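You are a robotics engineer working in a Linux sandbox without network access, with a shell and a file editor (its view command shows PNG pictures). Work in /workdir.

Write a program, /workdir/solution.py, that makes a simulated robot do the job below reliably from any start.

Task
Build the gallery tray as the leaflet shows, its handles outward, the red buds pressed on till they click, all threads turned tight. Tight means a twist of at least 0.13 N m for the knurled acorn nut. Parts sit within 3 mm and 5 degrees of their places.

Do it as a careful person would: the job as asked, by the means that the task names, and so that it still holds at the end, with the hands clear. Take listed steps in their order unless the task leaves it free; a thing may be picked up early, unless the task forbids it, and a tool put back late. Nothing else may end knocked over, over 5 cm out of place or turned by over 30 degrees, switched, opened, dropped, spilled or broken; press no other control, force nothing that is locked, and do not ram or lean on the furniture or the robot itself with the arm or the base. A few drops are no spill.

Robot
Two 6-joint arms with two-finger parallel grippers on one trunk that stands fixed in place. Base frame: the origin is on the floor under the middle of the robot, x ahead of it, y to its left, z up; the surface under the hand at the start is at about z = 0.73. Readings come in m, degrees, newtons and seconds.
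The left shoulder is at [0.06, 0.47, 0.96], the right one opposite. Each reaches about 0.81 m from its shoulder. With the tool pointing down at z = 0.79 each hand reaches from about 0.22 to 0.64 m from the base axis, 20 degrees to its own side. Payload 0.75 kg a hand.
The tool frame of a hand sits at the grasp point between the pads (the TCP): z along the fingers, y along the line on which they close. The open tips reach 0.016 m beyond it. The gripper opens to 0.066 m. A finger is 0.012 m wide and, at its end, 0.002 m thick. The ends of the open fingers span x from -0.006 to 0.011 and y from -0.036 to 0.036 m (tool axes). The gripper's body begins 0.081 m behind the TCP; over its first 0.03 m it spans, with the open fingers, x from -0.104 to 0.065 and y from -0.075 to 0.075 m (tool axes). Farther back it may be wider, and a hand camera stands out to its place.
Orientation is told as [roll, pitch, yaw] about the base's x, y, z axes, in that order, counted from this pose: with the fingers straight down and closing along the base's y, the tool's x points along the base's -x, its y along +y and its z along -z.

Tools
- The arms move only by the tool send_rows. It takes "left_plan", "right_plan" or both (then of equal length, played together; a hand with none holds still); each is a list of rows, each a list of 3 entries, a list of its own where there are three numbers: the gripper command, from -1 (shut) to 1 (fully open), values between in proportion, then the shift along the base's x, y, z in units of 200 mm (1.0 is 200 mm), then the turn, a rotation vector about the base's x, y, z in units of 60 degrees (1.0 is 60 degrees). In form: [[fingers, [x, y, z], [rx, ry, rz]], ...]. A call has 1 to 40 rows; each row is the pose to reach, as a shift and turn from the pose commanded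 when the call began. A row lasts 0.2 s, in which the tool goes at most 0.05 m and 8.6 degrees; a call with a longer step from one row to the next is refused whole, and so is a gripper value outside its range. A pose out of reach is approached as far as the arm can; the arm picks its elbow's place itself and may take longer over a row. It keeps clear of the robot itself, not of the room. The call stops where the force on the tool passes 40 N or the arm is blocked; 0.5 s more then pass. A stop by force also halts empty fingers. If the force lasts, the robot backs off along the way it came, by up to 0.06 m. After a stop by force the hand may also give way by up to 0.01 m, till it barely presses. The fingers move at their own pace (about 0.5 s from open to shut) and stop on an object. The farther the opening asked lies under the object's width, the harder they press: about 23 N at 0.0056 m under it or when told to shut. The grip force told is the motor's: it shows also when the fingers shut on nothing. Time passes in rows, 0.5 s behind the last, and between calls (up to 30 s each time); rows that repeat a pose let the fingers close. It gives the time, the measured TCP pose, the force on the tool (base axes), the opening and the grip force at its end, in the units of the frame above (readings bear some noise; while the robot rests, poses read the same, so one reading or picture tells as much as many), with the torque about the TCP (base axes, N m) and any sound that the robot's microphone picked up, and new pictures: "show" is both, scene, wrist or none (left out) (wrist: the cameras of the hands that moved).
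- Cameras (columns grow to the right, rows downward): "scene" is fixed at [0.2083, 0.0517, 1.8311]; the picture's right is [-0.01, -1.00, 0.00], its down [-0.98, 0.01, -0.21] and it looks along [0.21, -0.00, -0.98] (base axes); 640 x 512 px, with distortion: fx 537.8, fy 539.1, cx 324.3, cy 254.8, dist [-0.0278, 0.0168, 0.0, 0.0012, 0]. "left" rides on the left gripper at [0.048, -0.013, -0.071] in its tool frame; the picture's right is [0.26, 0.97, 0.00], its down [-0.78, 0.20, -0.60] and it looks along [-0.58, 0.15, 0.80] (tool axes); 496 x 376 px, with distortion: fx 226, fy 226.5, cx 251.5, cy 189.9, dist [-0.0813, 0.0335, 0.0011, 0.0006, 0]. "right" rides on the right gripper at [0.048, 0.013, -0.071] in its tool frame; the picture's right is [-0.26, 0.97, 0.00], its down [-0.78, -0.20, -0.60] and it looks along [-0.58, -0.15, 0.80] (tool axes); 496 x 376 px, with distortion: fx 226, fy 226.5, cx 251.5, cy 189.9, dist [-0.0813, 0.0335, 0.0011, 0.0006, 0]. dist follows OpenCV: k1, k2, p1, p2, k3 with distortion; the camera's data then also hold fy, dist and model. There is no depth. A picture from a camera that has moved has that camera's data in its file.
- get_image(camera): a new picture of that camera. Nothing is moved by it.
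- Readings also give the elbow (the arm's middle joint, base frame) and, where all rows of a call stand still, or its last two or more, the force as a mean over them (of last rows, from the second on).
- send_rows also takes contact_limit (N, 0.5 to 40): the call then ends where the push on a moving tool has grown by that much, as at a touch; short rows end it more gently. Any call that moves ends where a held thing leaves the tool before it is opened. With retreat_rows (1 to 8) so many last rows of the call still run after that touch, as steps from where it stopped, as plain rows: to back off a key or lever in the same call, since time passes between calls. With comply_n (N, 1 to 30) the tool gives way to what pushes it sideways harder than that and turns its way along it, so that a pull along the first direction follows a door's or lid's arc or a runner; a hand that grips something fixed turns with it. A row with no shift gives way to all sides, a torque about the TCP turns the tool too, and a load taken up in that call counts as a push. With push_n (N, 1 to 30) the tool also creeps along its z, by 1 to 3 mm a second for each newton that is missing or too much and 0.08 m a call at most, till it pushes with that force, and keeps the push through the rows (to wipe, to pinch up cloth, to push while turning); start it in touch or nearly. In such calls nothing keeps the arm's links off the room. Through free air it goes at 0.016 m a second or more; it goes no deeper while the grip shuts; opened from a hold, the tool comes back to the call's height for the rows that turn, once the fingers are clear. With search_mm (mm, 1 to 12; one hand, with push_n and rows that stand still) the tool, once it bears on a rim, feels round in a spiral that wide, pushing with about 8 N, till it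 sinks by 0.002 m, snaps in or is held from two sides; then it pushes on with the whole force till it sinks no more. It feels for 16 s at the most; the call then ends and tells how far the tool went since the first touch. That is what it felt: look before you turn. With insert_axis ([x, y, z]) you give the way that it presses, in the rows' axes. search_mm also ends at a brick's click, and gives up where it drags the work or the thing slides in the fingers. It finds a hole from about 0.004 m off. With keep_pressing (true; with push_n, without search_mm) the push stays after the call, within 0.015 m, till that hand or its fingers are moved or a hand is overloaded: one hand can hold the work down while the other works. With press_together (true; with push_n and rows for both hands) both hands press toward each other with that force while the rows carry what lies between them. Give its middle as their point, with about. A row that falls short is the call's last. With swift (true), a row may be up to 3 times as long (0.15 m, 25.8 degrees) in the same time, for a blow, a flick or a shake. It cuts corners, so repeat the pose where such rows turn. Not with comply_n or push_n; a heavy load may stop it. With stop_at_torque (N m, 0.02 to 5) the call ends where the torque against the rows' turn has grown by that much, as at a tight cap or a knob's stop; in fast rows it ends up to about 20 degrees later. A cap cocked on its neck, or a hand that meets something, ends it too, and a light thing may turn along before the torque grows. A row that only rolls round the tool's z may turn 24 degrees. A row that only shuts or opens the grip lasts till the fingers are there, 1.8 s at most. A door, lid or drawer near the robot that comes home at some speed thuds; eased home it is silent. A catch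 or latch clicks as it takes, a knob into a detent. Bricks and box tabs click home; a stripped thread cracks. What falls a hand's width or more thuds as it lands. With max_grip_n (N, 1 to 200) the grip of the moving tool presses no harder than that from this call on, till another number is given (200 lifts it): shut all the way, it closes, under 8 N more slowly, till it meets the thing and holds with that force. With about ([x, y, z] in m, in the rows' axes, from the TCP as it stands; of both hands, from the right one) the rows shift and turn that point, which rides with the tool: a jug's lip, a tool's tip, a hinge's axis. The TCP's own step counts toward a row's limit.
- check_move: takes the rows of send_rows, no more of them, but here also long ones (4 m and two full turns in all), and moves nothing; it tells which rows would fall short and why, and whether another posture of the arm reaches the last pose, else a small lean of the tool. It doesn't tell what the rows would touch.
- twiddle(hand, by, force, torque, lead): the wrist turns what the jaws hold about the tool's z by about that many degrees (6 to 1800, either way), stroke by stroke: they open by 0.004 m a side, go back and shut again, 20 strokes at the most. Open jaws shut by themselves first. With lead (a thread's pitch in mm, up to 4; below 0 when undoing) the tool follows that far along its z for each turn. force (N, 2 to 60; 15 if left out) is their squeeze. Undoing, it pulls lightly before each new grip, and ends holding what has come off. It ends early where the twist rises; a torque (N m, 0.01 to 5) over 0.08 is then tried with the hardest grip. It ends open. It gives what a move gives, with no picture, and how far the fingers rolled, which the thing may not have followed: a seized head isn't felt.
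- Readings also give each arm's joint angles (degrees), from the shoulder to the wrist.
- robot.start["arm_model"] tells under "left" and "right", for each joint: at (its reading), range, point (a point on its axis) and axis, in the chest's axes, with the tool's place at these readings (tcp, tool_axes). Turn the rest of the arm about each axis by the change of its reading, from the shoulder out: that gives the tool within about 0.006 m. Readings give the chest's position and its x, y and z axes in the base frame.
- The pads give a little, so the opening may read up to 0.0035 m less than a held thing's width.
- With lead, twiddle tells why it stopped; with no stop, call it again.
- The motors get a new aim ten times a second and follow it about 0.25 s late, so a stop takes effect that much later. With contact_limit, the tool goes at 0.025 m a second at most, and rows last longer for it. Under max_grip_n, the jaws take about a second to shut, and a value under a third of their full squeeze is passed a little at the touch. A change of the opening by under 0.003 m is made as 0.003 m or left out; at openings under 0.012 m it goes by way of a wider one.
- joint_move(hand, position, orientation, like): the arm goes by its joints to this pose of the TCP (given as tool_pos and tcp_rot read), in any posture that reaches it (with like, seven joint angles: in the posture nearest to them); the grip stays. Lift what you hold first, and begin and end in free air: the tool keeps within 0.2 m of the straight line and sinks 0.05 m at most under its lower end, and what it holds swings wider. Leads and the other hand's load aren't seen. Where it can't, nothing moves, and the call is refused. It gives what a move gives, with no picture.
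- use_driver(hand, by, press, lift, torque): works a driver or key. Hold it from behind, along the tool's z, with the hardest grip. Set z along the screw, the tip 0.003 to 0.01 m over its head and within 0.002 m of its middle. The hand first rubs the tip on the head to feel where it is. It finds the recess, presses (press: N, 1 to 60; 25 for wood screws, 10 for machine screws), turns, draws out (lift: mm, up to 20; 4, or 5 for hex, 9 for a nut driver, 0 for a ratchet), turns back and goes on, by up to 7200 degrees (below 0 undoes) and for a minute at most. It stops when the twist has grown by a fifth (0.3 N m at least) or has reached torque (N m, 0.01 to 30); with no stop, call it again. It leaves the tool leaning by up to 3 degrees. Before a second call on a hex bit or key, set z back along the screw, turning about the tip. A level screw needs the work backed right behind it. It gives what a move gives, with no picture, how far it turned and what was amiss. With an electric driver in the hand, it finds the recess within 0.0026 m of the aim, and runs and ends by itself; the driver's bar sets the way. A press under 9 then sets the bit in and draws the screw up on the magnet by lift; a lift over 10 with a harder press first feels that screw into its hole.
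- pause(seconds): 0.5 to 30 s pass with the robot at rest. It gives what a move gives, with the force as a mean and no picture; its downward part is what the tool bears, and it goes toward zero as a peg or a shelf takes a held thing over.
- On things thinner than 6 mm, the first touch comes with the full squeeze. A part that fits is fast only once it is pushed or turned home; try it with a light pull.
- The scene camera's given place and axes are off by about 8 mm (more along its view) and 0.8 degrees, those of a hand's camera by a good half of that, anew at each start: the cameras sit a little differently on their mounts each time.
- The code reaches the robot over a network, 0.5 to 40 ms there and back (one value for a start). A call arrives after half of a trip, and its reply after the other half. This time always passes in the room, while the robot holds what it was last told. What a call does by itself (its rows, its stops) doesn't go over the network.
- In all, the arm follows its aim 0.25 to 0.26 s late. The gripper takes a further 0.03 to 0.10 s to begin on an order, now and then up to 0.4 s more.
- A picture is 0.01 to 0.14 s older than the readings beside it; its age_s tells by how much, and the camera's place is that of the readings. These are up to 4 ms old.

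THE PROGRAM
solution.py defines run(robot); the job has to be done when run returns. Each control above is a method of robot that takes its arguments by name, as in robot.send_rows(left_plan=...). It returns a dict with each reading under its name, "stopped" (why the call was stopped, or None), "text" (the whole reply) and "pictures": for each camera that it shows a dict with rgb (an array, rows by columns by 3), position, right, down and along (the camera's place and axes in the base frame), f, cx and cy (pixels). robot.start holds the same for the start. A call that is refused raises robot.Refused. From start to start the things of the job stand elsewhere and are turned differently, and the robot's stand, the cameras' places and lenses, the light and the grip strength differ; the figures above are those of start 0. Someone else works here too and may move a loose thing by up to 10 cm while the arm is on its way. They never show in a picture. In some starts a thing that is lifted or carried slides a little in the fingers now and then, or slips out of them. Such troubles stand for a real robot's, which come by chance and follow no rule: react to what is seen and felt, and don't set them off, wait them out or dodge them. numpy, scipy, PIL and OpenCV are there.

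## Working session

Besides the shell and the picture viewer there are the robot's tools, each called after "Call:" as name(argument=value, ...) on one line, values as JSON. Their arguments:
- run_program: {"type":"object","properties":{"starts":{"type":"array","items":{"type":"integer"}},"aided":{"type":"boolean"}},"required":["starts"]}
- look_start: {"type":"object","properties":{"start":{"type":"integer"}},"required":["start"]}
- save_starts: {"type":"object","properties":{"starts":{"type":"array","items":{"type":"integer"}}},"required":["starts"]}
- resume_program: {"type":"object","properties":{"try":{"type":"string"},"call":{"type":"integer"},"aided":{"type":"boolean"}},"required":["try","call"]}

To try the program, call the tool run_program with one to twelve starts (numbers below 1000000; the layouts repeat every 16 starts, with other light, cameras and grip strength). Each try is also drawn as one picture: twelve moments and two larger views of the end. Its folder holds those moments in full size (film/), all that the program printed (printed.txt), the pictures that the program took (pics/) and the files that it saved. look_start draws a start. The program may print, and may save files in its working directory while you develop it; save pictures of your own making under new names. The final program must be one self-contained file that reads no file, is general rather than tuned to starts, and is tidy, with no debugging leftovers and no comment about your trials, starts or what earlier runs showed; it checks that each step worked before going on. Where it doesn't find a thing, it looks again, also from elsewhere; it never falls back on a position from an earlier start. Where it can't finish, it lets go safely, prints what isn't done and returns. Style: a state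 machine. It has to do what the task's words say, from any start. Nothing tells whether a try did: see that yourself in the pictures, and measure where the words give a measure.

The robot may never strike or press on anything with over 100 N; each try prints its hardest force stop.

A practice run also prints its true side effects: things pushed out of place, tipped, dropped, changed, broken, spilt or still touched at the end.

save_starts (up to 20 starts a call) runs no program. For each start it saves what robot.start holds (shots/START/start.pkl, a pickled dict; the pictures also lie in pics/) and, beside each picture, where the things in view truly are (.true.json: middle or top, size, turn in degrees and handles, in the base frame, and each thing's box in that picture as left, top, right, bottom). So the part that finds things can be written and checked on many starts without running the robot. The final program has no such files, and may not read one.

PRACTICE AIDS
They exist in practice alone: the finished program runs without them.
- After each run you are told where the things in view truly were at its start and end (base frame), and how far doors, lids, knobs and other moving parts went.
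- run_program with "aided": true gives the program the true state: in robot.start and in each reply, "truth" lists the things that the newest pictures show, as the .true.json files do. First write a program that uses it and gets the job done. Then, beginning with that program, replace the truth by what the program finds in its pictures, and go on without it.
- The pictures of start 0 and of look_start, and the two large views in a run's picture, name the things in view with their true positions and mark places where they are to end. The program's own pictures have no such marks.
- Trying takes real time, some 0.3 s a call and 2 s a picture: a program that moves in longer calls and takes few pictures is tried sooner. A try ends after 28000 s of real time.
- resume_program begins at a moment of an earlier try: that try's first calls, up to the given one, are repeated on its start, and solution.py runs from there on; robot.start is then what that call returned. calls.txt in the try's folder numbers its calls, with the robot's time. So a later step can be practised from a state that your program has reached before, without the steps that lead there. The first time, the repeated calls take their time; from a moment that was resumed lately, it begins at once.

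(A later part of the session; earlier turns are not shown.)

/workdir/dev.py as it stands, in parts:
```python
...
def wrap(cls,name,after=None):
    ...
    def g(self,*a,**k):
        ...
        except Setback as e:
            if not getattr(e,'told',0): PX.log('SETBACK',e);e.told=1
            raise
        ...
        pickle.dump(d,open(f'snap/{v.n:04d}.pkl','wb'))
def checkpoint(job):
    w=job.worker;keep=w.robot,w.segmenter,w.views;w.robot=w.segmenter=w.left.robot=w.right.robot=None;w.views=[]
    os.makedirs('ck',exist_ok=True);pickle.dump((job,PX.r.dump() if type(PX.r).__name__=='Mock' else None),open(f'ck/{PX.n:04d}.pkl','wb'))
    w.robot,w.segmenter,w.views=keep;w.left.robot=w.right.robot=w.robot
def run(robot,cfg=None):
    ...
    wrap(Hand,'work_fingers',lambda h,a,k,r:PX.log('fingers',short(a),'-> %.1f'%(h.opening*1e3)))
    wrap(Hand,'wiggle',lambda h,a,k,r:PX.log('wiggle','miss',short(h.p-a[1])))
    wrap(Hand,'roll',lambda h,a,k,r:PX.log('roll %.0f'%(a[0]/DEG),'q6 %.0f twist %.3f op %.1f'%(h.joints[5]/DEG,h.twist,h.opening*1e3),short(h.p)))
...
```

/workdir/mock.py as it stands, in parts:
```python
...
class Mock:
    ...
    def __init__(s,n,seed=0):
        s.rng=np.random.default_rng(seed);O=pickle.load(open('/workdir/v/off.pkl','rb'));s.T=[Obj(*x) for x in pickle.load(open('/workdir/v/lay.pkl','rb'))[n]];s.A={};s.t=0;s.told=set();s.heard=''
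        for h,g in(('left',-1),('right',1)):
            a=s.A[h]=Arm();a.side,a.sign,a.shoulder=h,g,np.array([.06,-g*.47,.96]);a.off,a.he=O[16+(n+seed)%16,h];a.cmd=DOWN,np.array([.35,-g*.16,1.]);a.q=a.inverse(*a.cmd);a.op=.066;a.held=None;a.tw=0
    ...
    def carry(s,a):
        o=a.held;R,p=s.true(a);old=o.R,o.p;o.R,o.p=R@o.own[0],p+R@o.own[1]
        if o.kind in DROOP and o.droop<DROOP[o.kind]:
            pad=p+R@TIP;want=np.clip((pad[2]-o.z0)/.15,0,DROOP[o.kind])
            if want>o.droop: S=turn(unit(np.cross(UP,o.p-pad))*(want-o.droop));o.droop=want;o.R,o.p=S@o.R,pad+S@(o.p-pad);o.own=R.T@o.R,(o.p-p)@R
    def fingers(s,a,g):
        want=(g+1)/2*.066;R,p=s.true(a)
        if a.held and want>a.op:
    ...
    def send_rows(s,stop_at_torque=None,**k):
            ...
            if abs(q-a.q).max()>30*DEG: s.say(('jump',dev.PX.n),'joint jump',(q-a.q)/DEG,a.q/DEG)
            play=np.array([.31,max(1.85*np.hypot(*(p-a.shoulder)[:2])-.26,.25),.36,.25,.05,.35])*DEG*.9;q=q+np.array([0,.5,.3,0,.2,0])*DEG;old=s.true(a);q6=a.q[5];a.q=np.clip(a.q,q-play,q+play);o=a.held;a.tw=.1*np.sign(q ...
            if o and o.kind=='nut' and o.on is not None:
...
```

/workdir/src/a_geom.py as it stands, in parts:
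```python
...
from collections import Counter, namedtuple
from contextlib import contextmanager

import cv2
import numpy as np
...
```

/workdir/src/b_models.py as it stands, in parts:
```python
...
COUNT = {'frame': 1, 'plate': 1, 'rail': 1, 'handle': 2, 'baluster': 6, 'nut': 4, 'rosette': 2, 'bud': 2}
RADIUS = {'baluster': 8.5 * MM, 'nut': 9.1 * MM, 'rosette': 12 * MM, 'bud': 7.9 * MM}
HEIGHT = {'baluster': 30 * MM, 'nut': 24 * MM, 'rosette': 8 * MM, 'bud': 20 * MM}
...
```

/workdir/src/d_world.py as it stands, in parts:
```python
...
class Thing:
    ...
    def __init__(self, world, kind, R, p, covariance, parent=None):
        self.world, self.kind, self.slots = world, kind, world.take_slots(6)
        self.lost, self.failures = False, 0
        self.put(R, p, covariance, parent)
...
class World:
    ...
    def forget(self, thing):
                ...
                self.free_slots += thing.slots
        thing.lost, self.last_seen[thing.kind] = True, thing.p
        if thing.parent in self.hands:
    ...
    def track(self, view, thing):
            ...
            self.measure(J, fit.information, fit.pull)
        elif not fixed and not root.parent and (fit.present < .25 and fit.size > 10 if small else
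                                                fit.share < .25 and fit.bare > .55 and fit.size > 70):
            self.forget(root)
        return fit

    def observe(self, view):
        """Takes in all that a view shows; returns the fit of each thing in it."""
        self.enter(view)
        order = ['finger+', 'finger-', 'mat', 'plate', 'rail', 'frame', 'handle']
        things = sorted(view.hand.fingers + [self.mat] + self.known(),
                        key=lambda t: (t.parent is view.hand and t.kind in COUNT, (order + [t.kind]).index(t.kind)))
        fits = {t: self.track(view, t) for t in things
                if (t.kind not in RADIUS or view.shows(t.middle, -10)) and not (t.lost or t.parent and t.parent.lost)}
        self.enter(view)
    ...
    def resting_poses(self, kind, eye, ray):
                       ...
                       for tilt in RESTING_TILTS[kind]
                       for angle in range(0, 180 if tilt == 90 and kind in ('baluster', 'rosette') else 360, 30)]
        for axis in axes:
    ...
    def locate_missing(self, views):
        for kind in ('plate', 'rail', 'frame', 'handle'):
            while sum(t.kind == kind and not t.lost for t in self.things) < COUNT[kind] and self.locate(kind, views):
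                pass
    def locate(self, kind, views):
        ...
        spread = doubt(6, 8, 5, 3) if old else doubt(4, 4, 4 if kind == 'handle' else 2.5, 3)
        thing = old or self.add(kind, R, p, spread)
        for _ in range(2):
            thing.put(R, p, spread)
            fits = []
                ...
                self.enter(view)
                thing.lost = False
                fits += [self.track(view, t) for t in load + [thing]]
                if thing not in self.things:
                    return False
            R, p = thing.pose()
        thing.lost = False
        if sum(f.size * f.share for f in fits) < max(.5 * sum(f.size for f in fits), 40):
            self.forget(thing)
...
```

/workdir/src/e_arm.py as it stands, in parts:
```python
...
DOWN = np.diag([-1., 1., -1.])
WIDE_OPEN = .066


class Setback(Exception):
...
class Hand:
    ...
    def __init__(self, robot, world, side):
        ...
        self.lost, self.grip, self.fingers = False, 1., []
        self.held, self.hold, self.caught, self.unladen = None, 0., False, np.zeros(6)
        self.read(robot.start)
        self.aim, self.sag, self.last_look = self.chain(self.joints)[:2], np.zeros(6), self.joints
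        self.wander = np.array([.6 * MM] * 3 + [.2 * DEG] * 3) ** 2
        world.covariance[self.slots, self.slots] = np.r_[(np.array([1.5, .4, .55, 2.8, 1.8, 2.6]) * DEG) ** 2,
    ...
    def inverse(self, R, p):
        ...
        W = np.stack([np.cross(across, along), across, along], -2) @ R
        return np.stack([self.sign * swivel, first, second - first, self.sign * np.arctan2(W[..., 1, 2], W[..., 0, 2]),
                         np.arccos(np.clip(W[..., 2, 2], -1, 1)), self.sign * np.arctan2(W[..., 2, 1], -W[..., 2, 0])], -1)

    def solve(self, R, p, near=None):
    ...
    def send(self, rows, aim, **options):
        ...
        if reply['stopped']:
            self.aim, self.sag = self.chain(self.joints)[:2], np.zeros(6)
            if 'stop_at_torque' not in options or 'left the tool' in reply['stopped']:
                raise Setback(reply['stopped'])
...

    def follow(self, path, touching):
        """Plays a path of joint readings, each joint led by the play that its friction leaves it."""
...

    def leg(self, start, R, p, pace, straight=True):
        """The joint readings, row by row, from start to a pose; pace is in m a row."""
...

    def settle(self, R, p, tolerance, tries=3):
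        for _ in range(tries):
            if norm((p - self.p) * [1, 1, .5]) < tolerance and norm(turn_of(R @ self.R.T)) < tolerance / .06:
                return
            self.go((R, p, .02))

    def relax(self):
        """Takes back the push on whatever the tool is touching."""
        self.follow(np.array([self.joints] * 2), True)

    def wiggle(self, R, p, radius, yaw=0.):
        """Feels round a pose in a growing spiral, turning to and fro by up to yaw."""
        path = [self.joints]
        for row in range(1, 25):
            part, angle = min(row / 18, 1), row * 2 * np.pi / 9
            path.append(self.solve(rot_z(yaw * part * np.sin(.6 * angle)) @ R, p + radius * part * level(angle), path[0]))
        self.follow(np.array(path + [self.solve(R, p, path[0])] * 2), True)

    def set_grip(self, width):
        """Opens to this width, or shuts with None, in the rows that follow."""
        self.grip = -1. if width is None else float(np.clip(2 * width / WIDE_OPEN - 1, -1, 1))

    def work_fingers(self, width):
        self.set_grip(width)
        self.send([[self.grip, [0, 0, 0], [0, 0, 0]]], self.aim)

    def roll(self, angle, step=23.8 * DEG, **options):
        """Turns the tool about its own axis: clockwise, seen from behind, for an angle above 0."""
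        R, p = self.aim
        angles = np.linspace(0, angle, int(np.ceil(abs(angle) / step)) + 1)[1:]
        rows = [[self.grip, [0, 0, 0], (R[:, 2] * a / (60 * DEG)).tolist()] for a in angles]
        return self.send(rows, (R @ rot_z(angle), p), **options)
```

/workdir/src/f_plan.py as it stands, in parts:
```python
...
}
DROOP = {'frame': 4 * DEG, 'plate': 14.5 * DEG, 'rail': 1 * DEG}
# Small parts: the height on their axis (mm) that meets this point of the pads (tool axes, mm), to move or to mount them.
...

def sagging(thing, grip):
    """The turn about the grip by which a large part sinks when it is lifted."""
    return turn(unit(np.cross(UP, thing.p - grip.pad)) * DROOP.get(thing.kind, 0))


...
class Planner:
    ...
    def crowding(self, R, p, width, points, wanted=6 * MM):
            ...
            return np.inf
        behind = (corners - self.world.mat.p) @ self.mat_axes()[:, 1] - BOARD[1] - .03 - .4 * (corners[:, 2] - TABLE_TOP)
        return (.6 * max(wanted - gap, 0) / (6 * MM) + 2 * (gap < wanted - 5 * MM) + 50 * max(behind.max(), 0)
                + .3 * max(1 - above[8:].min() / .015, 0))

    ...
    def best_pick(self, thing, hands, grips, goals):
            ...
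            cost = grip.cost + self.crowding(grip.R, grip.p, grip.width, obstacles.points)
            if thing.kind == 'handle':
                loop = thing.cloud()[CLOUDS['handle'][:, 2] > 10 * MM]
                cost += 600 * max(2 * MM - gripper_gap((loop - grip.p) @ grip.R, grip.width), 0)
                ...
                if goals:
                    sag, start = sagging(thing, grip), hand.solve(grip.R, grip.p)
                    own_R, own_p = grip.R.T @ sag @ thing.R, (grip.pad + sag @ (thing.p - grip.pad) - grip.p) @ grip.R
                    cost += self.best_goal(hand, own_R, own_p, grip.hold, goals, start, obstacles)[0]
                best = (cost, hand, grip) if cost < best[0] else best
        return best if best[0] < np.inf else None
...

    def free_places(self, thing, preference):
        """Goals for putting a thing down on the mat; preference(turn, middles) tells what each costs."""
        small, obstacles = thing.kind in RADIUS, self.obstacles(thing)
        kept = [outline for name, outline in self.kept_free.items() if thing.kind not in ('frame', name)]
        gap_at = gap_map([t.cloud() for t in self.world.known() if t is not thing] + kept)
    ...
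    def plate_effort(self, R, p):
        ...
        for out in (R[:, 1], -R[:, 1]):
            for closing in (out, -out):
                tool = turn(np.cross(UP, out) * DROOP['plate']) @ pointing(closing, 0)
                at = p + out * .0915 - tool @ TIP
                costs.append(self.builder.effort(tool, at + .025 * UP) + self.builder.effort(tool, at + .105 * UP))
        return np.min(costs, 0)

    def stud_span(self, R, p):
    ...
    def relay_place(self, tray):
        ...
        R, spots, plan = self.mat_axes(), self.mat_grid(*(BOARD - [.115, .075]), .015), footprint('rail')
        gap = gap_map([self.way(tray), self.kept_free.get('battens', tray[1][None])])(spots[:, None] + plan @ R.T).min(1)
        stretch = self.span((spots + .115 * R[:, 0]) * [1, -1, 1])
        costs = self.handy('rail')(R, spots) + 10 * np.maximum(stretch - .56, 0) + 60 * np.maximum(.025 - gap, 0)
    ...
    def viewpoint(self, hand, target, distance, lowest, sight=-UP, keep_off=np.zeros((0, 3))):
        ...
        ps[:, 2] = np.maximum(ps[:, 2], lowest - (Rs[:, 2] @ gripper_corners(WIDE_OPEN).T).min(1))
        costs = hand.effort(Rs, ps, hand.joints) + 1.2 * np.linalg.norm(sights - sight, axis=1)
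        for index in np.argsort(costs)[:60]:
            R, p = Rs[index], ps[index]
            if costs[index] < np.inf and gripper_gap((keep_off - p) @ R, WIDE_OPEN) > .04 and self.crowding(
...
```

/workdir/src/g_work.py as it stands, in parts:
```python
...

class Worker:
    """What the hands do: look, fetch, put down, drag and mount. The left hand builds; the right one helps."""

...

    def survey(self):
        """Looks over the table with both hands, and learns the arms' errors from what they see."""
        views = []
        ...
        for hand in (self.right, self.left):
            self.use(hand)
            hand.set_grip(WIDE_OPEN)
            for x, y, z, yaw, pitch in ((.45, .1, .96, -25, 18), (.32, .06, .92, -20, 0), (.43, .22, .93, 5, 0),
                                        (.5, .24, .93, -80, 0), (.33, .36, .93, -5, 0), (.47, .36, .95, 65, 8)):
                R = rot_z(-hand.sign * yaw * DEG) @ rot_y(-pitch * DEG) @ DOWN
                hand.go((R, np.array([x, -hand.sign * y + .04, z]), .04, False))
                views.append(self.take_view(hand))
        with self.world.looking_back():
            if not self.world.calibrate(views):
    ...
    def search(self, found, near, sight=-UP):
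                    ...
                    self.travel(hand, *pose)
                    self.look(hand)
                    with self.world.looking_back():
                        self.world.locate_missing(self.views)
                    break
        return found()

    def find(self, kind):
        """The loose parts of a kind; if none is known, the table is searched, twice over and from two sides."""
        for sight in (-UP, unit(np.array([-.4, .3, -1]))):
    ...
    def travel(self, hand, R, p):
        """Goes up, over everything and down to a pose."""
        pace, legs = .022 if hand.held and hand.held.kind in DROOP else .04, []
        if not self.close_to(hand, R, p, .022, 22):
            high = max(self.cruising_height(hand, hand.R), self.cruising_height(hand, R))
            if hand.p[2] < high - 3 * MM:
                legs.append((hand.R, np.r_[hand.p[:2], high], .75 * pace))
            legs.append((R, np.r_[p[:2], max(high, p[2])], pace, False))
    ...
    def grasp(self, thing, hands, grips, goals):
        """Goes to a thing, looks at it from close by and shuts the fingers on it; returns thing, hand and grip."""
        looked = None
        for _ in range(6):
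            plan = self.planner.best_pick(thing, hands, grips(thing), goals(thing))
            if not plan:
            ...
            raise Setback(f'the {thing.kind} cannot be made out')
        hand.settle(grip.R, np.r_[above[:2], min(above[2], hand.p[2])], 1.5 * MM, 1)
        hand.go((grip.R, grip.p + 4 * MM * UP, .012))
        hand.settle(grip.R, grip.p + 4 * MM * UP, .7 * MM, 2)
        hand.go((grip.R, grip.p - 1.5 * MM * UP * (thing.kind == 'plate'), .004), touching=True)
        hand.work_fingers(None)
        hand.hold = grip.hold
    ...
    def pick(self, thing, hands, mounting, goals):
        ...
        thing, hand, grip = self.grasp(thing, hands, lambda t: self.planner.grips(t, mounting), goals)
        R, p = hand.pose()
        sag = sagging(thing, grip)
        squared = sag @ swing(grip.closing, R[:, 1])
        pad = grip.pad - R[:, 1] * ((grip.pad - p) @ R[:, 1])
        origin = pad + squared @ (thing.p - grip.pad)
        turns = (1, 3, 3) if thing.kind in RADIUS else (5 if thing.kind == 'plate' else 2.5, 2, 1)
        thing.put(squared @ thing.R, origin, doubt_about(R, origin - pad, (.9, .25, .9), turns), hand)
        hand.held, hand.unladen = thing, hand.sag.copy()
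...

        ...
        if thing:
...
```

```bash
cd /workdir && cp -r src src_bak1 && python - <<'E'
import re
def sub(f,a,b,n=1):
    s=open(f).read();assert s.count(a)>=1,(f,a);assert n!=1 or s.count(a)==1,(f,a,s.count(a));open(f,'w').write(s.replace(a,b))
A='src/e_arm.py'
sub(A,"WIDE_OPEN = .066\n","WIDE_OPEN = .066\nWRIST_JUMP = .38 * DEG\n")
sub(A,"""        self.held, self.hold, self.caught, self.unladen = None, 0., False, np.zeros(6)
        self.read(robot.start)
        self.aim, self.sag, self.last_look = self.chain(self.joints)[:2], np.zeros(6), self.joints
""","""        self.held, self.hold, self.caught, self.taken_from = None, 0., False, None
        self.sag, self.unladen, self.moves = np.zeros(6), np.zeros(6), 0
        self.read(robot.start)
        self.aim, self.last_look = self.chain(self.joints)[:2], self.joints
""")
sub(A,"""            self.aim, self.sag = self.chain(self.joints)[:2], np.zeros(6)
""","""            self.aim = self.chain(self.joints)[:2]
""")
s=open(A).read();i=s.index("    def follow(self");j=s.index("    def leg(self")
s=s[:i]+'''    def slackness(self, joints):
        """How far each joint comes to rest past its aim under its load, and the play that its friction leaves it."""
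        _, p, axes, places = self.chain(joints)
        elbow, wrist, tool = ((np.cross(UP, point - places) * axes).sum(1) for point in (places[2], places[4], p))
        levers = .35 * elbow * (np.arange(6) == 1) + .35 * wrist + .3 * tool
        return self.sag + 3 * DEG * levers, np.array([.33, .2 + 1.4 * abs(levers[1]), .45, .1, .08, .33]) * DEG

    def follow(self, path, touching):
        """Plays a path of joint readings, each joint led by its sag and play; learns the sag unless touching."""
        sag, play = self.slackness(self.joints)
        lead = self.inverse(*self.aim) + sag - self.joints
        lead = np.clip(((lead + np.pi) % (2 * np.pi) - np.pi) / play, -1, 1)
        aims, last = [], len(path) - 1
        for index in range(last):
            ahead = path[min(index + 3, last)] - path[max(min(index, last - 3), 0)]
            lead = np.where(abs(ahead) > np.array([.03, .04, .05, .08, .06, .1]) * DEG, np.sign(ahead), lead / 2)
            sag, play = self.slackness(path[index + 1])
            aims.append(path[index + 1] - sag + lead * play)
        poses, told = [self.chain(joints)[:2] for joints in aims], ''
        while poses:
            (R0, p0), rows = self.aim, []
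            R, p = R0, p0
            while poses and len(rows) < 40 and (not rows or norm(rows[-1][2]) < 2.7):
                step, (R, p) = (R, p), poses[0]
                part = min(1, .048 / max(norm(p - step[1]), 1e-9), 8.4 * DEG / max(norm(turn_of(R @ step[0].T)), 1e-9))
                if part < 1:
                    R, p = turn(turn_of(R @ step[0].T) * part) @ step[0], step[1] + (p - step[1]) * part
                else:
                    poses.pop(0)
                rows.append([self.grip, ((p - p0) / .2).tolist(), (turn_of(R @ R0.T) / (60 * DEG)).tolist()])
            told += self.send(rows, (R, p))['text']
        if not touching:
            self.moves += 1
            excess = self.joints - aims[-1] - sag
            self.sag = self.sag + np.where(abs(lead) == 1, (excess + lead * play) / min(self.moves, 3),
                                           excess - np.clip(excess, -1.2 * play - .1 * DEG, 1.2 * play + .1 * DEG))
        return told

    def change_load(self, laden):
        """Has the sag learnt anew: a heavy part was taken up or put down."""
        self.sag, self.unladen, self.moves = self.sag if laden else self.unladen, self.sag, 0 if laden else 1

'''+s[j:]
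i=s.index("    def settle(self");j=s.index("    def relax(self")
s=s[:i]+'''    def settle(self, R, p, tolerance, tries=3):
        for _ in range(tries):
            if norm((p - self.p) * [1, 1, .5]) < tolerance and norm(turn_of(R @ self.R.T)) < tolerance / .06:
                return
            self.go((R, p, .02))

    def levers(self, points):
        """How points that ride on the tool move with each joint (points x 3 x 6)."""
        _, _, axes, places = self.chain(self.joints + self.errors[:6])
        return np.cross(axes, points[:, None] - places - self.errors[6:9]).transpose(0, 2, 1)

    def line_up(self, own, targets, tolerance):
        """Brings points (tool axes) to where the shoulder alone lowers them on to their targets.

        Elbow and forearm stick and jump, so only the swivel and the wrist make the correction.
        """
        for attempt in range(5):
            points = self.p + own @ self.R.T
            J, miss = self.levers(points), targets - points
            J = np.r_[J[:, :2].reshape(-1, 6), 3 * J[:, 2].mean(0)[None], .03 * np.eye(6)[5:]]
            miss = np.r_[miss[:, :2].ravel(), 3 * miss[:, 2].mean(), 0]

            def fitted(free, pitch=0.):
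                change = pitch * np.eye(6)[4]
                change[free] = np.linalg.lstsq(J[:, free], miss - J @ change, rcond=None)[0]
                return np.linalg.norm((miss - J @ change)[:-2].reshape(-1, 2), axis=1).max(), change

            pitch = fitted([0, 1, 4, 5])[1][4]
            pitch = np.sign(pitch) * np.clip(abs(pitch), WRIST_JUMP, 1.5 * DEG)
            left, change = min(fitted([0, 1, 5]), fitted([0, 1, 5], pitch), key=lambda f: f[0] + .05 * abs(f[1][4]))
            if fitted([1])[0] < max(tolerance, left + .25 * MM) + .15 * MM * attempt:
                return
            change[1] = 0
            self.follow(self.joints + np.outer([0, .6, 1], change), False)

    def sink(self, height, firmly=False):
        """Lowers the tool to a height by the shoulder alone; firmly makes up once for what it falls short."""
        told, beyond = '', 0
        for _ in range(1 + firmly):
            drop = self.p[2] - height
            if drop > .7 * MM:
                beyond += drop * bool(told)
                parts = np.r_[np.linspace(0, 1, int(drop / (3 * MM)) + 2), 1]
                angle = (drop + beyond) / -self.levers(self.p[None])[0, 2, 1]
                told += ' ' + self.follow(self.joints + np.outer(parts * angle, np.eye(6)[1]), True)
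        return told

'''+s[j:]
s=s.replace("""        return np.stack([self.sign * swivel, first, second - first, self.sign * np.arctan2(W[..., 1, 2], W[..., 0, 2]),
                         np.arccos(np.clip(W[..., 2, 2], -1, 1)), self.sign * np.arctan2(W[..., 2, 1], -W[..., 2, 0])], -1)
""","""        twist, roll = np.arctan2(W[..., 1, 2], W[..., 0, 2]), np.arctan2(W[..., 2, 1], -W[..., 2, 0])
        return np.stack([self.sign * swivel, first, second - first, self.sign * twist,
                         np.arccos(np.clip(W[..., 2, 2], -1, 1)), self.sign * roll], -1)
""").replace("""            path.append(self.solve(rot_z(yaw * part * np.sin(.6 * angle)) @ R, p + radius * part * level(angle), path[0]))
""","""            turned = rot_z(yaw * part * np.sin(.6 * angle)) @ R
            path.append(self.solve(turned, p + radius * part * level(angle), path[0]))
""")
open(A,'w').write(s)

W='src/d_world.py'
sub(W,"self.lost, self.failures = False, 0","self.lost, self.failures, self.misfits = False, 0, 0")
sub(W,"""        elif not fixed and not root.parent and (fit.present < .25 and fit.size > 10 if small else
                                                fit.share < .25 and fit.bare > .55 and fit.size > 70):
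            self.forget(root)
        return fit
""","""        elif small and not thing.parent and fit.present < .25 and fit.size > 10:
            self.forget(thing)
        return fit

    def judge(self, thing, fits):
        \"\"\"Forgets a large part if its place is bare, or if view after view disagrees with it and all that it bears.\"\"\"
        fits = [fit for t, fit in fits.items() if thing in (t, t.parent) and t.kind not in RADIUS]
        size, agreeing, bare = np.sum([[f.size, f.size * f.share, f.size * f.bare] for f in fits] + [[0, 0, 0]], 0)
        if size > (45 if thing.kind == 'handle' else 90):
            thing.misfits = 0 if agreeing > .45 * size else thing.misfits + (agreeing < .3 * size)
            if agreeing < .25 * size and bare > .55 * size or thing.misfits > 2:
                self.forget(thing)
""")
sub(W,"thing.lost, self.last_seen[thing.kind] = True, thing.p","thing.lost, thing.misfits, self.last_seen[thing.kind] = True, 0, thing.p")
sub(W,"""        self.enter(view)
        for thing in self.loose(*RADIUS):
""","""        self.enter(view)
        if not any(hand.held and hand.held.kind in LARGE[:3] for hand in self.hands):
            for thing in self.loose(*LARGE):
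                self.judge(thing, fits)
        for thing in self.loose(*RADIUS):
""")
sub(W,"for kind in ('plate', 'rail', 'frame', 'handle'):\n            while","for kind in LARGE:\n            while")
sub(W,"""                thing.lost = False
                fits += [self.track(view, t) for t in load + [thing]]
                if thing not in self.things:
                    return False
            R, p = thing.pose()
        thing.lost = False
""","""                fits += [self.track(view, t) for t in load + [thing]]
            R, p = thing.pose()
""")
sub(W,"""        thing = old or self.add(kind, R, p, spread)
""","""        thing = old or self.add(kind, R, p, spread)
        thing.lost = False
""")
sub('src/b_models.py',"RADIUS = {","LARGE = ('plate', 'rail', 'frame', 'handle')\nRADIUS = {")

P='src/f_plan.py'
sub(P,"DROOP = {'frame': 4 * DEG, 'plate': 14.5 * DEG, 'rail': 1 * DEG}","# Heavy parts: the least and the most (degrees) by which they droop from the pinch, as the grip is strong or weak.\nDROOP = {'frame': (4, 9), 'plate': (1, 23), 'rail': (0, 2)}")
sub(P,'''def sagging(thing, grip):
    """The turn about the grip by which a large part sinks when it is lifted."""
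    return turn(unit(np.cross(UP, thing.p - grip.pad)) * DROOP.get(thing.kind, 0))
''','''def drooped(R, p, pad, degrees):
    """A part's pose after it has drooped from the point where it is pinched."""
    sag = turn(unit(np.cross(UP, p - pad)) * degrees * DEG)
    return sag @ R, pad + sag @ (p - pad)
''')
sub(P,"""        behind = (corners - self.world.mat.p) @ self.mat_axes()[:, 1] - BOARD[1] - .03 - .4 * (corners[:, 2] - TABLE_TOP)
        return (.6 * max(wanted - gap, 0) / (6 * MM) + 2 * (gap < wanted - 5 * MM) + 50 * max(behind.max(), 0)
""","""        x, y, z = ((np.r_[corners, [p - .27 * R[:, 2]]] - self.world.mat.p) @ self.mat_axes()).T
        outside = max((y - BOARD[1] - .04 - .4 * z).max(), abs(x).max() - BOARD[0] - .125, 0)
        return (.6 * max(wanted - gap, 0) / (6 * MM) + 2 * (gap < wanted - 5 * MM) + 50 * outside
""")
sub(P,"""            if thing.kind == 'handle':
                loop =""","""            start = hand.solve(grip.R, grip.p)
            if thing.kind == 'frame':
                cost += max(72 - hand.solve(grip.R, grip.p + .06 * UP)[2] / DEG, 0) / 14
            if thing.kind == 'handle':
                loop =""")
sub(P,"""                    sag, start = sagging(thing, grip), hand.solve(grip.R, grip.p)
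                    own_R, own_p = grip.R.T @ sag @ thing.R, (grip.pad + sag @ (thing.p - grip.pad) - grip.p) @ grip.R
                    cost += self.best_goal(hand, own_R, own_p, grip.hold, goals, start, obstacles)[0]
""","""                    poses = [drooped(*thing.pose(), grip.pad, degrees) for degrees in DROOP.get(thing.kind, [0])]
                    cost += max(self.best_goal(hand, grip.R.T @ R, (p - grip.p) @ grip.R, grip.hold, goals, start,
                                               obstacles)[0] for R, p in poses)
""")
sub(P,"""    def free_places(self, thing, preference):
""","""    def free_places(self, thing, preference, choosy=True):
""")
sub(P,"if thing.kind not in ('frame', name)]","if choosy and thing.kind not in ('frame', name)]")
sub(P,"""            for closing in (out, -out):
                tool = turn(np.cross(UP, out) * DROOP['plate']) @ pointing(closing, 0)
                at = p + out * .0915 - tool @ TIP
                costs.append(self.builder.effort(tool, at + .025 * UP) + self.builder.effort(tool, at + .105 * UP))
        return np.min(costs, 0)
""","""            for closing, pitch in product((out, -out), (0, 8, -8, 16, -16)):
                tools = [turn(np.cross(UP, out) * degrees * DEG) @ pointing(closing, pitch * DEG)
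                         for degrees in DROOP['plate']]
                efforts = [sum(self.builder.effort(tool, p + out * .0915 + z * UP - tool @ TIP) for z in (.025, .115))
                           for tool in tools]
                costs.append(np.maximum(*efforts) + (pitch / 30) ** 2)
        return np.min(costs, 0)
""")
sub(P,"""        costs = hand.effort(Rs, ps, hand.joints) + 1.2 * np.linalg.norm(sights - sight, axis=1)
""","""        costs = hand.effort(Rs, ps, hand.joints) + 1.2 * np.linalg.norm(sights - sight, axis=1)
        costs[abs((ps - self.world.mat.p) @ self.mat_axes()[:, 0]) > BOARD[0]] = np.inf
""")
sub(P,"""        gap = gap_map([self.way(tray), self.kept_free.get('battens', tray[1][None])])(spots[:, None] + plan @ R.T).min(1)
""","""        gap_at = gap_map([self.way(tray), self.kept_free.get('battens', tray[1][None])])
        gap = gap_at(spots[:, None] + plan @ R.T).min(1)
""")

G='src/g_work.py'
sub(G,"""                    self.use(hand)
                    hand.set_grip(WIDE_OPEN)
                    self.travel(hand, *pose)
                    self.look(hand)
                    with self.world.looking_back():
                        self.world.locate_missing(self.views)
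                    break
""","""                    self.look_from(hand, pose)
                    with self.world.looking_back():
                        self.world.locate_missing(self.views)
                    break
""")
sub(G,"""    def survey(self):
""","""    def look_from(self, hand, pose):
        self.use(hand)
        if not hand.held:
            hand.set_grip(WIDE_OPEN)
        self.travel(hand, *pose)
        return self.look(hand)

    def survey(self):
""")
sub(G,"""        pace, legs = .022 if hand.held and hand.held.kind in DROOP else .04, []
        if not self.close_to(hand, R, p, .022, 22):
            high = max(self.cruising_height(hand, hand.R), self.cruising_height(hand, R))
            if hand.p[2] < high - 3 * MM:
""","""        pace, legs = CARRYING_PACE.get(hand.held and hand.held.kind, .04), []
        if not self.close_to(hand, R, p, .022, 22):
            high = max(self.cruising_height(hand, hand.R), self.cruising_height(hand, R))
            for _ in range(2 * (pace < .04)):
                if hand.p[2] < high - 8 * MM:
                    hand.go((hand.R, np.r_[hand.p[:2], high], .5 * pace))
            if hand.p[2] < high - 3 * MM:
""")
sub(G,"""class Worker:
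""","""CARRYING_PACE = {'frame': .012, 'plate': .02, 'rail': .024}


class Worker:
""")
sub(G,"""        looked = None
        for _ in range(6):
""","""        looked, misfits = None, 0
        for _ in range(7):
""")
sub(G,"""            self.look(hand)
            looked = hand
            if thing.lost:
                near = [t for t in self.world.loose(thing.kind) if norm(t.p - thing.p) < .04]
                if not near:
                    raise Setback(f'the {thing.kind} is not where it was')
                thing = near[0]
""","""            fit = self.look(hand).get(thing)
            looked, root = hand, thing.parent or thing
            if not root.lost and not (fit and fit.taken):
                misfits += 1
                pose = self.planner.viewpoint(hand, thing.middle, .18, self.skyline(), unit(level(2 * misfits) / 3 - UP))
                root.loosen(doubt(2, 2, 8, 8) if thing.kind in RADIUS else doubt(3, 3, 2, 1.5))
                fit = self.look_from(hand, pose).get(thing) if pose else None
                if misfits > 2 or misfits > 1 and not (fit and fit.taken):
                    self.world.forget(root)
                looked = None
            if root.lost:
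                near = [t for t in self.world.loose(thing.kind) if norm(t.p - thing.p) < .04]
                if not near:
                    raise Setback(f'the {thing.kind} is not where it was')
                thing, looked = near[0], looked if misfits < 2 else hand
""")
sub(G,"""        hand.settle(grip.R, np.r_[above[:2], min(above[2], hand.p[2])], 1.5 * MM, 1)
        hand.go((grip.R, grip.p + 4 * MM * UP, .012))
        hand.settle(grip.R, grip.p + 4 * MM * UP, .7 * MM, 2)
        hand.go((grip.R, grip.p - 1.5 * MM * UP * (thing.kind == 'plate'), .004), touching=True)
""","""        hand.settle(grip.R, np.r_[above[:2], min(above[2], hand.p[2])], 2 * MM, 1)
        hand.go((grip.R, grip.p + 5 * MM * UP, .012))
        hand.settle(grip.R, grip.p + 5 * MM * UP, 3 * MM, 1)
        hand.line_up(((grip.pad - grip.p) @ grip.R)[None], grip.pad[None], (.7 if thing.kind == 'nut' else 1.1) * MM)
        hand.sink(grip.p[2] - 1.5 * MM * (thing.kind == 'plate'), firmly=True)
""")
s=open(G).read();i=s.index("        R, p = hand.pose()\n        sag = sagging");j=s.index("    def let_go(")
s=s[:i]+'''        R, p = hand.pose()
        squared = swing(grip.closing, R[:, 1])
        pad = grip.pad - R[:, 1] * ((grip.pad - p) @ R[:, 1])
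        pose = squared @ thing.R, pad + squared @ (thing.p - grip.pad)
        hand.held, hand.taken_from = thing, thing.pose()
        turns = (1, 3, 3) if thing.kind in RADIUS else (4 if thing.kind == 'plate' else 2.5, 2, 1)

        def hold(degrees):
            own_R, own_p = drooped(*pose, pad, degrees)
            own_R, own_p, lever = R.T @ own_R, (own_p - p) @ R, (own_p - pad) @ R
            spread = doubt_about(hand.R, hand.R @ lever, (.9, .25, .9), turns)
            thing.put(hand.R @ own_R, hand.p + hand.R @ own_p, spread, hand)

        expected = np.mean(DROOP.get(thing.kind, 0))
        hold(expected)
        if thing.kind in DROOP:
            hand.change_load(True)
            relief = turn(unit(np.cross(UP, pose[1] - pad)) * -expected * DEG)
            hand.go((relief @ R, pad + relief @ (p - pad) + .05 * UP, .006))
            if thing.kind == 'plate':
                hold(np.clip((hand.opening / MM - 2.3) * DROOP_PER_MM, 0, 26))
            self.look(hand)
        return hand

'''+s[j:]
s=s.replace("CARRYING_PACE = {","DROOP_PER_MM = 5.6\nCARRYING_PACE = {")
s=s.replace("""            hand.sag = hand.unladen
        hand.go((hand.R, hand.p + rise * UP, .015))""","""            hand.change_load(False)
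        hand.go((hand.R, hand.p + rise * UP, .015))""")
i=s.index("    def put_down(");j=s.index("        hand.settle(R, np.r_[p[:2], hand.p[2]], 3 * MM, 1)")
s=s[:i]+'''    def place_for(self, hand, preference):
        """The tool's pose, the held thing's and the fingers' spare opening for putting it down; None if nowhere."""
        thing, obstacles = hand.held, self.planner.obstacles(hand.held)
        for choice in range(3):
            goals = self.planner.free_places(thing, preference, choosy=not choice) if choice < 2 else Goals(
                hand.taken_from[:1], hand.taken_from[1:], [0], spare=6 * MM)
            _, R, p, index = self.planner.best_goal(hand, thing.own_R, thing.own_p, hand.opening, goals, hand.joints,
                                                    obstacles)
            if R is not None:
                return R, p, goals.Rs[index], goals.ps[index], goals.spare
        return None

    def put_down(self, hand, preference):
        thing, place = hand.held, None
        for attempt in range(4):
            place = self.place_for(hand, preference) or place
            if not place:
                raise Setback(f'there is no place for the {thing.kind}')
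            R, p, resting_R, resting_p, spare = place
            if attempt and self.close_to(hand, R, p, .022, 22):
                break
            self.travel(hand, R, p + UP * (.04 if thing.kind in DROOP else .022))
            self.look(hand)
'''+s[j:]
i=s.index("        hand.go((R, p - UP * (6 if thing.kind == 'frame'");j=s.index("    def transfer(")
s=s[:i]+'''        hand.sink(p[2] - (8 if thing.kind == 'frame' else 2) * MM, firmly=thing.kind in DROOP)
        self.check_hold(hand)
        middle = thing.middle
        self.let_go(hand, spare, .06 if thing.kind == 'frame' else .035)
        if thing.kind in RADIUS and abs(resting_R[2, 2]) > .8:
            thing.put(np.eye(3), np.r_[middle[:2], MAT_TOP], doubt(2.5, .5, 2, 2))
        else:
            thing.put(resting_R, np.r_[thing.p[:2], resting_p[2]], doubt(3, 1, 3, 3))
            self.look(hand)

'''+s[j:]
s=s.replace("""        self.use(self.left)
        self.left.set_grip(WIDE_OPEN)
        for angle in""","""        for angle in""").replace("""                self.travel(self.left, *pose)
                self.look(self.left)
""","""                self.look_from(self.left, pose)
""")
s=s.replace("""                    self.put_down(hand, self.planner.handy(thing.kind))
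""","""                    if thing.kind in RADIUS and not self.world.known('frame'):
                        self.find('frame')
                    self.put_down(hand, self.planner.handy(thing.kind))
""")
s=s.replace("""            self.world.forget(thing)
            hand.held, hand.sag = None, hand.unladen
            return
        cloud, others = thing.cloud(), self.planner.obstacles(thing).points
        under = others[gap_map([cloud])(others) < 4 * MM, 2]
        drop = cloud[:, 2].min() - max(under.max(initial=0), self.world.floor_at(cloud).max())
        hand.go((hand.R, hand.p - max(drop, 0) * UP, .01), touching=True)
""","""            self.world.forget(thing)
            hand.held = None
            if thing.kind in DROOP:
                hand.change_load(False)
            return
        cloud, (R, p) = thing.cloud(), hand.pose()
        drop = (cloud[:, 2] - self.world.floor_at(cloud)).min()
        for depth in np.linspace(0, drop, int(max(drop, 0) / .01) + 2)[1:] if drop > 0 else ():
            hand.go((R, p - depth * UP, .006), touching=True)
            if hand.p[2] - p[2] + depth > 6 * MM:
                break
""")
s=s.replace("""        spread = doubt(.4, .3, 1, 1) if thing.kind in RADIUS else doubt(.4, .3, .1, .4 if thing.kind == 'handle' else .15)
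""","""        spread = doubt(.4, .3, *(1, 1) if thing.kind in RADIUS else (.1, .4 if thing.kind == 'handle' else .15))
""")
i=s.index("    def offsets(self):")
s=s[:i]+'''    def tops(self):
        """The ends of the studs, one for each of the part's holes."""
        R, p = self.worker.frame.pose()
        studs = self.seat.holes @ self.turn.T + self.seat.p
        return p + np.c_[studs[:, :2], np.where(abs(studs[:, 0]) < .01, .0756, .078)] @ R.T

    def gaps(self):
        """For each hole how far (mm) it lies above the end of its stud."""
        return (self.seat.holes @ self.thing.R.T + self.thing.p - self.tops())[:, 2] / MM

    def look(self):
        self.worker.look(self.hand, *self.watchers)

    def centre(self, gap, tolerance, beside=0):
        """Hovers this far (mm) above the studs, where the shoulder will bring the holes down on them, or beside."""
        R, p = self.aim(gap)
        self.hand.go((R, p + beside, .008))
        self.hand.settle(R, p + beside, 3 * MM, 2)
        self.hand.line_up(self.seat.holes @ self.thing.own_R.T + self.thing.own_p, self.tops() + beside, tolerance * MM)

    def sink(self, gap):
        return self.hand.sink(self.aim(gap)[1][2])

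    def engage(self):
        """Gets the part's holes over the studs' ends; returns whether it did."""
        for attempt in range(4):
            self.worker.travel(self.hand, *self.aim(28))
            self.look()
            for gap in (12,) if self.round else (20, 12, 7):
                self.hand.go((*self.aim(gap), .01))
                self.look()
            if self.round and abs(self.thing.own_R[2, 2]) < np.cos(12 * DEG):
                raise Setback(f'the {self.thing.kind} has turned in the fingers')
            if (self.feel_in if self.seat.kind in ('nut', 'bud') else self.slip_on)(attempt):
                return True
            self.hand.go((self.hand.R, self.hand.p + .012 * UP, .008), touching=True)
            self.worker.loosen_hold(self.hand, .8, (2, 2, .5))
            self.worker.frame.loosen(doubt(.5, 0, 0, .2))
        return False

    def slip_on(self, attempt):
        """Lowers a part that the studs pass through."""
        depth = -7 if self.round else -9
        self.centre(4 if self.round else 5, .5 if self.round else .7)
        self.sink(depth)
        for wiggled in (False, True):
            if wiggled:
                self.hand.wiggle(*self.aim(depth), (1.8 + .4 * attempt) * MM, 0 if self.round else .9 * DEG)
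            if not self.round:
                self.worker.loosen_hold(self.hand, .5, (2, 1, .3))
                self.look()
            if self.gaps().max() < (-3.8 if self.round else -2.5):
                return True
        return False

    def height(self):
        return self.hand.chain(self.hand.joints)[1][2] / MM

    def feel_in(self, attempt):
        """Lowers a cap: it is on when it sinks deeper than where it bore on the stud's end beside its hole."""
        self.centre(4, 1, self.aim(0)[0][:, 1] * 3.5 * MM * (-1) ** attempt)
        self.sink(-5)
        bearing, self.top = self.height(), self.gaps()[0]
        self.centre(self.top + 3.5, .4)
        self.sink(self.top - 6)
        if self.height() > bearing - 1.2:
            self.hand.wiggle(*self.aim(self.top - 6), (1.4 + .3 * attempt) * MM)
        return self.height() < bearing - 1.2

    def push_home(self):
        """Slides the part down the studs to its seat."""
        depth = (self.seat.p[2] - self.seat.top) / MM
        self.hand.go((*self.aim(depth + 2), .008), (*self.aim(depth - 2), .003), touching=True)
        if self.gaps().min() > depth + 3:
            self.hand.wiggle(*self.aim(depth - 3), 1.2 * MM)
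'''
open(G,'w').write(s)
sub('src/a_geom.py',"from contextlib import contextmanager\n","from contextlib import contextmanager\nfrom itertools import product\n")
sub('src/h_job.py',"""        hand.settle(R, p + 4 * MM * UP, .5 * MM)
""","""        hand.line_up(TIP[None], (p + R @ TIP)[None], .6 * MM)
""")
# harness
sub('dev.py',"""            if not getattr(e,'told',0): PX.log('SETBACK',e);e.told=1""","""            if not getattr(e,'told',0): PX.log('SETBACK',e);e.told=1;checkpoint(JOB,'s')""")
sub('dev.py',"def checkpoint(job):","def checkpoint(job,pre=''):")
sub('dev.py',"open(f'ck/{PX.n:04d}.pkl','wb'))","open(f'ck/{pre}{PX.n:04d}.pkl','wb'))")
sub('dev.py',"""    wrap(Hand,'wiggle',""","""    def landing(h,a,k,r):
        P=h.p+a[0]@h.R.T;J=h.levers(P)[:,:,1];m=P+J*((a[1]-P)[:,2].mean()/J[:,2].mean())-a[1];PX.log('line_up','%.1f'%(np.linalg.norm(m[:,:2],axis=1).max()*1e3),short(m.mean(0)),'h%.1f'%((P-a[1])[:,2].min()*1e3));h.lined=a[:2]
    def sunk(h,a,k,r):
        o,t=getattr(h,'lined',None) or (np.zeros((1,3)),h.p[None]);h.lined=None;PX.log('sink','%.1f'%(a[0]*1e3),'miss %.1f'%((h.p[2]-a[0])*1e3),'off',short((h.p+o@h.R.T-t).mean(0)),'op%.1f'%(h.opening*1e3),'Fz%.0f'%PX.last[h.side+'_force'][2])
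    wrap(Hand,'line_up',landing);wrap(Hand,'sink',sunk)
    wrap(Hand,'wiggle',""")
M='mock.py'
sub(M,"if o.kind in DROOP and o.droop<DROOP[o.kind]:","if o.kind in DROOP and o.droop<(full:=np.interp(s.weak,[0,1],DROOP[o.kind])*DEG):")
sub(M,"/.15,0,DROOP[o.kind])","/.15,0,full)")
sub(M,"o.own=R.T@o.R,(o.p-p)@R\n    def fingers","o.own=R.T@o.R,(o.p-p)@R\n            if o.kind=='plate': a.op=.0023+o.droop/DEG/5.6e3\n    def fingers")
sub(M,"s.heard=''\n        for h,g","s.heard='';s.weak=(n+seed)%3/2\n        for h,g")
sub(M,"play=np.array([.31,max(1.85*np.hypot(*(p-a.shoulder)[:2])-.26,.25),.36,.25,.05,.35])*DEG*.9;q=q+np.array([0,.5,.3,0,.2,0])*DEG;","a.sag=np.array([0,.15,-.1,0,.1,0])*DEG;sag,play=Hand.slackness(a,q);play*=.92;q=q+sag;")
E
head -12 src/a_geom.py; python build.py && time ./mall.sh 17 18; cat v/w2.log
```

```text
import base64
import zlib
from collections import Counter, namedtuple
from contextlib import contextmanager
from itertools import product

import cv2
import numpy as np
from scipy.spatial.transform import Rotation

MM = 1e-3
DEG = np.pi / 180
426214 v/w1.pkl
# 17
Setback in step "plate": there is no way to take the plate.
Setback in step "plate": there is no way to take the plate.
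Setback in step "plate": there is no way to take the plate.
Setback in step "plate": there is no way to take the plate.
Setback in step "plate": there is no way to take the plate.
Setback in step "plate": there is no way to take the plate.
HALT setbacks
state plate calls 55 sim 72s real 14s cpu 9s setbacks 6
['plate', 'baluster', 'baluster', 'baluster', 'baluster', 'baluster', 'baluster', 'rail', 'handle', 'handle', 'rosette', 'rosette', 'nut', 'nut', 'nut', 'bud', 'bud', 'nut']
# 18
  MOCK 67 left hits frame -1.5
  MOCK 68 left hits frame -1.6
Setback in step "plate": there is no way to take the plate.
Setback in step "plate": there is no way to take the plate.
Setback in step "plate": there is no way to take the plate.
Setback in step "plate": there is no way to take the plate.
Setback in step "plate": there is no way to take the plate.
Setback in step "plate": there is no way to take the plate.
HALT setbacks
state plate calls 98 sim 139s real 17s cpu 13s setbacks 6
['plate', 'baluster', 'baluster', 'baluster', 'baluster', 'baluster', 'baluster', 'rail', 'handle', 'handle', 'rosette', 'rosette', 'nut', 'nut', 'nut', 'bud', 'bud', 'nut']
1281 [752, 348, 442, 86, 160]
286 0.05 [0.636  0.7672]
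587 0.1 [0.6567 0.7583]
real	0m18.273s
user	0m23.131s
sys	0m0.410s
```

```bash
cd /workdir && cat > d2.py <<'E'
from dev import *
import glob
def ld(f): 
    job=pickle.load(open(f,'rb'))[0];return job,job.world,job.planner,job.worker
if __name__=='__main__':
  for f in sys.argv[1:]:
    job,W,P,w=ld(f);t=W.known('plate')[0];h=w.left;goals=P.seat_goals(w.frame,job.open_seats('plate'));ob=P.obstacles(t)
    print(f,short(w.frame),heading(w.frame.R[:,0])/DEG,short(t),'effort',P.plate_effort(*w.frame.pose()))
    for g in P.grips(t,True):
        e=h.effort(g.R,g.p)
        if e==np.inf: continue
        out=[]
        for d in(1,12,23):
            R,p=drooped(*t.pose(),g.pad,d);Rs,ps,_=goals.tool_poses(g.R.T@R,(p-g.p)@g.R);k=np.argmin(P.span(ps))
            out.append('%.1f q%s/%d c%.1f'%(P.best_goal(h,g.R.T@R,(p-g.p)@g.R,g.hold,goals,h.solve(g.R,g.p),ob)[0],np.round(h.solve(Rs[k],ps[k])/DEG).astype(int)[1:],h.solve(Rs[k],ps[k]+goals.rise*UP)[2]/DEG,P.crowding(Rs[k],ps[k],g.hold+.006,ob.points,.001)))
        print(short(g.pad),'%.1f %.1f %.1f'%(g.cost,e,P.crowding(g.R,P.off_the_floor(g).p,g.width,ob.points)),out)
E
python d2.py $(ls mk/17/ck/s* | head -1) | cut -c1-200 | head -14
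```

```text
Traceback (most recent call last):
  File "/workdir/d2.py", line 7, in <module>
    job,W,P,w=ld(f);t=W.known('plate')[0];h=w.left;goals=P.seat_goals(w.frame,job.open_seats('plate'));ob=P.obstacles(t)
              ~~^^^
  File "/workdir/d2.py", line 4, in ld
    job=pickle.load(open(f,'rb'))[0];return job,job.world,job.planner,job.worker
        ~~~~~~~~~~~^^^^^^^^^^^^^^
AttributeError: Can't get attribute 'Obj' on <module '__main__' from '/workdir/d2.py'>
```

```bash
cd /workdir && sed -i 's/^import glob/import glob,__main__\nclass Obj: pass\nclass Arm: pass\n__main__.Obj,__main__.Arm=Obj,Arm/' d2.py && python d2.py $(ls mk/17/ck/s* | head -1) | cut -c1-200 | head -14
```

```text
mk/17/ck/s0043.pkl frame@[540  47 740] 89.97216616091063 plate@[562 332 740] effort 0.09245783089114966
[470.4 328.4 742.7] 0.0 0.0 0.0 ['inf q[ 58  49  -3  73 136]/43 cinf', '0.1 q[ 52  63 -13  59 145]/58 c0.0', '0.2 q[ 48  72 -27  49 158]/69 c0.0']
[470.4 328.4 742.7] 0.4 0.0 0.0 ['inf q[ 53  60   4  62 132]/55 cinf', '0.1 q[ 48  72  -7  48 139]/68 c0.0', '0.1 q[ 45  81 -24  37 155]/77 c0.0']
[470.4 328.4 742.7] 0.4 0.0 0.0 ['inf q[ 66  33  -8  87 139]/20 cinf', '0.3 q[ 58  51 -17  72 147]/46 c0.0', '0.3 q[ 53  62 -29  62 159]/59 c0.0']
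[470.4 328.4 742.7] 1.8 0.0 0.0 ['inf q[ 49  69  12  52 124]/65 cinf', '0.1 q[ 45  79   3  38 130]/76 c0.0', '0.2 q[ 42  87 -17  25 147]/85 c0.0']
[470.4 328.4 742.7] 1.8 0.0 0.0 ['inf q[ 78  11 -13 104 139]/10 cinf', 'inf q[ 66  35 -21  87 147]/25 c0.0', '0.4 q[ 60  50 -31  75 158]/46 c0.0']
[470.4 328.4 742.7] 0.0 0.0 0.0 ['inf q[ 60  45  -3  75 -43]/38 cinf', '0.1 q[ 53  60 -13  61 -35]/55 c0.0', '0.1 q[ 50  70 -27  50 -22]/66 c0.0']
[470.4 328.4 742.7] 0.4 0.0 0.0 ['inf q[ 70  25  -8  91 -41]/10 cinf', '0.4 q[ 60  47 -17  74 -33]/41 c0.0', '0.2 q[ 55  59 -29  63 -21]/55 c0.0']
[470.4 328.4 742.7] 0.4 0.0 0.0 ['inf q[ 54  57   4  63 -48]/52 cinf', '0.1 q[ 49  69  -7  49 -40]/65 c0.0', '0.1 q[ 45  78 -23  38 -25]/75 c0.0']
[470.4 328.4 742.7] 1.8 0.0 0.0 ['inf q[ 78  11 -13 104 -41]/10 cinf', 'inf q[ 70  27 -21  90 -34]/10 c0.0', '0.5 q[ 63  45 -30  77 -22]/41 c0.0']
[470.4 328.4 742.7] 1.8 0.0 0.0 ['inf q[ 50  67  12  53 -55]/62 cinf', '0.1 q[ 45  77   2  39 -49]/73 c0.0', '0.1 q[ 42  86 -17  27 -32]/83 c0.0']
```

```bash
cd /workdir && python - <<'E'
from dev import *
for n in (102,):
    d=pickle.load(open(f'runs/026_start52/snap/{n:04d}.pkl','rb'));T={t['kind']:t for t in d['things']}
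    F=T['finger+'];R=F['R'];p=(F['p']+T['finger-']['p'])/2;pl=T['plate'];fr=T['frame']
    print('tool z in plate axes',(pl['R'].T@R[:,2]).round(3)*1e3,'tip',((p+R@TIP-pl['p'])@pl['R']*1e3).round(1))
    for s in MIDDLE_STUDS: print((pl['p']+pl['R']@[*s,53.6]*MM-p)@R*1e3)
R=pickle.load(open('runs/026_start52/rows.pkl','rb'))
for n,k,r in R:
    if 100<=n<=106: print(n,r['left_tool_pos'],r['left_tcp_rot'],r['left_force'],r['left_opening'])
import mdl
for z in (-10,-20,-30,-37,-45):
    print(z,[''.join('#' if mdl.Finger(1).sdf(np.array([x,y,z],float))<0 else '.' for x in range(-24,26,2)) for y in(6,16,22)])
E
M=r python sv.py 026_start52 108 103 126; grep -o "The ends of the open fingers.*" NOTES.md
```

```text
tool z in plate axes [ -58.  -46. -997.] tip [-3.3 90.2  2.5]
[  3.8 -20.6 -34.1]
[   2.7 -164.4  -27.5]
100 [0.4511, 0.1028, 0.8398] [2.1, 4.9, 94.6] [1.1, -1.2, -6.6] 0.0027
101 [0.452, 0.102, 0.8282] [2.4, 5.0, 95.0] [-2.2, 0.6, -1.4] 0.0027
104 [0.4535, 0.103, 0.7823] [1.9, 4.9, 95.1] [-3.8, 3.5, 3.5] 0.0027
105 [0.4545, 0.1006, 0.7829] [1.4, 5.3, 95.0] [-4.9, 4.3, 1.9] 0.0093
106 [0.4532, 0.1012, 0.8387] [1.6, 5.3, 94.6] [1.3, -0.9, -2.3] 0.0093
-10 ['.......#####...#####.....', '.........................', '.........................']
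-20 ['......#####.....#####....', '......#####.....#####....', '.........................']
-30 ['....#####........####....', '....#####........####....', '....#####........####....']
-37 ['..#####..........#####...', '..#####..........#####...', '..#####..........#####...']
-45 ['.........................', '.#####.............######', '.#####.............######']
```

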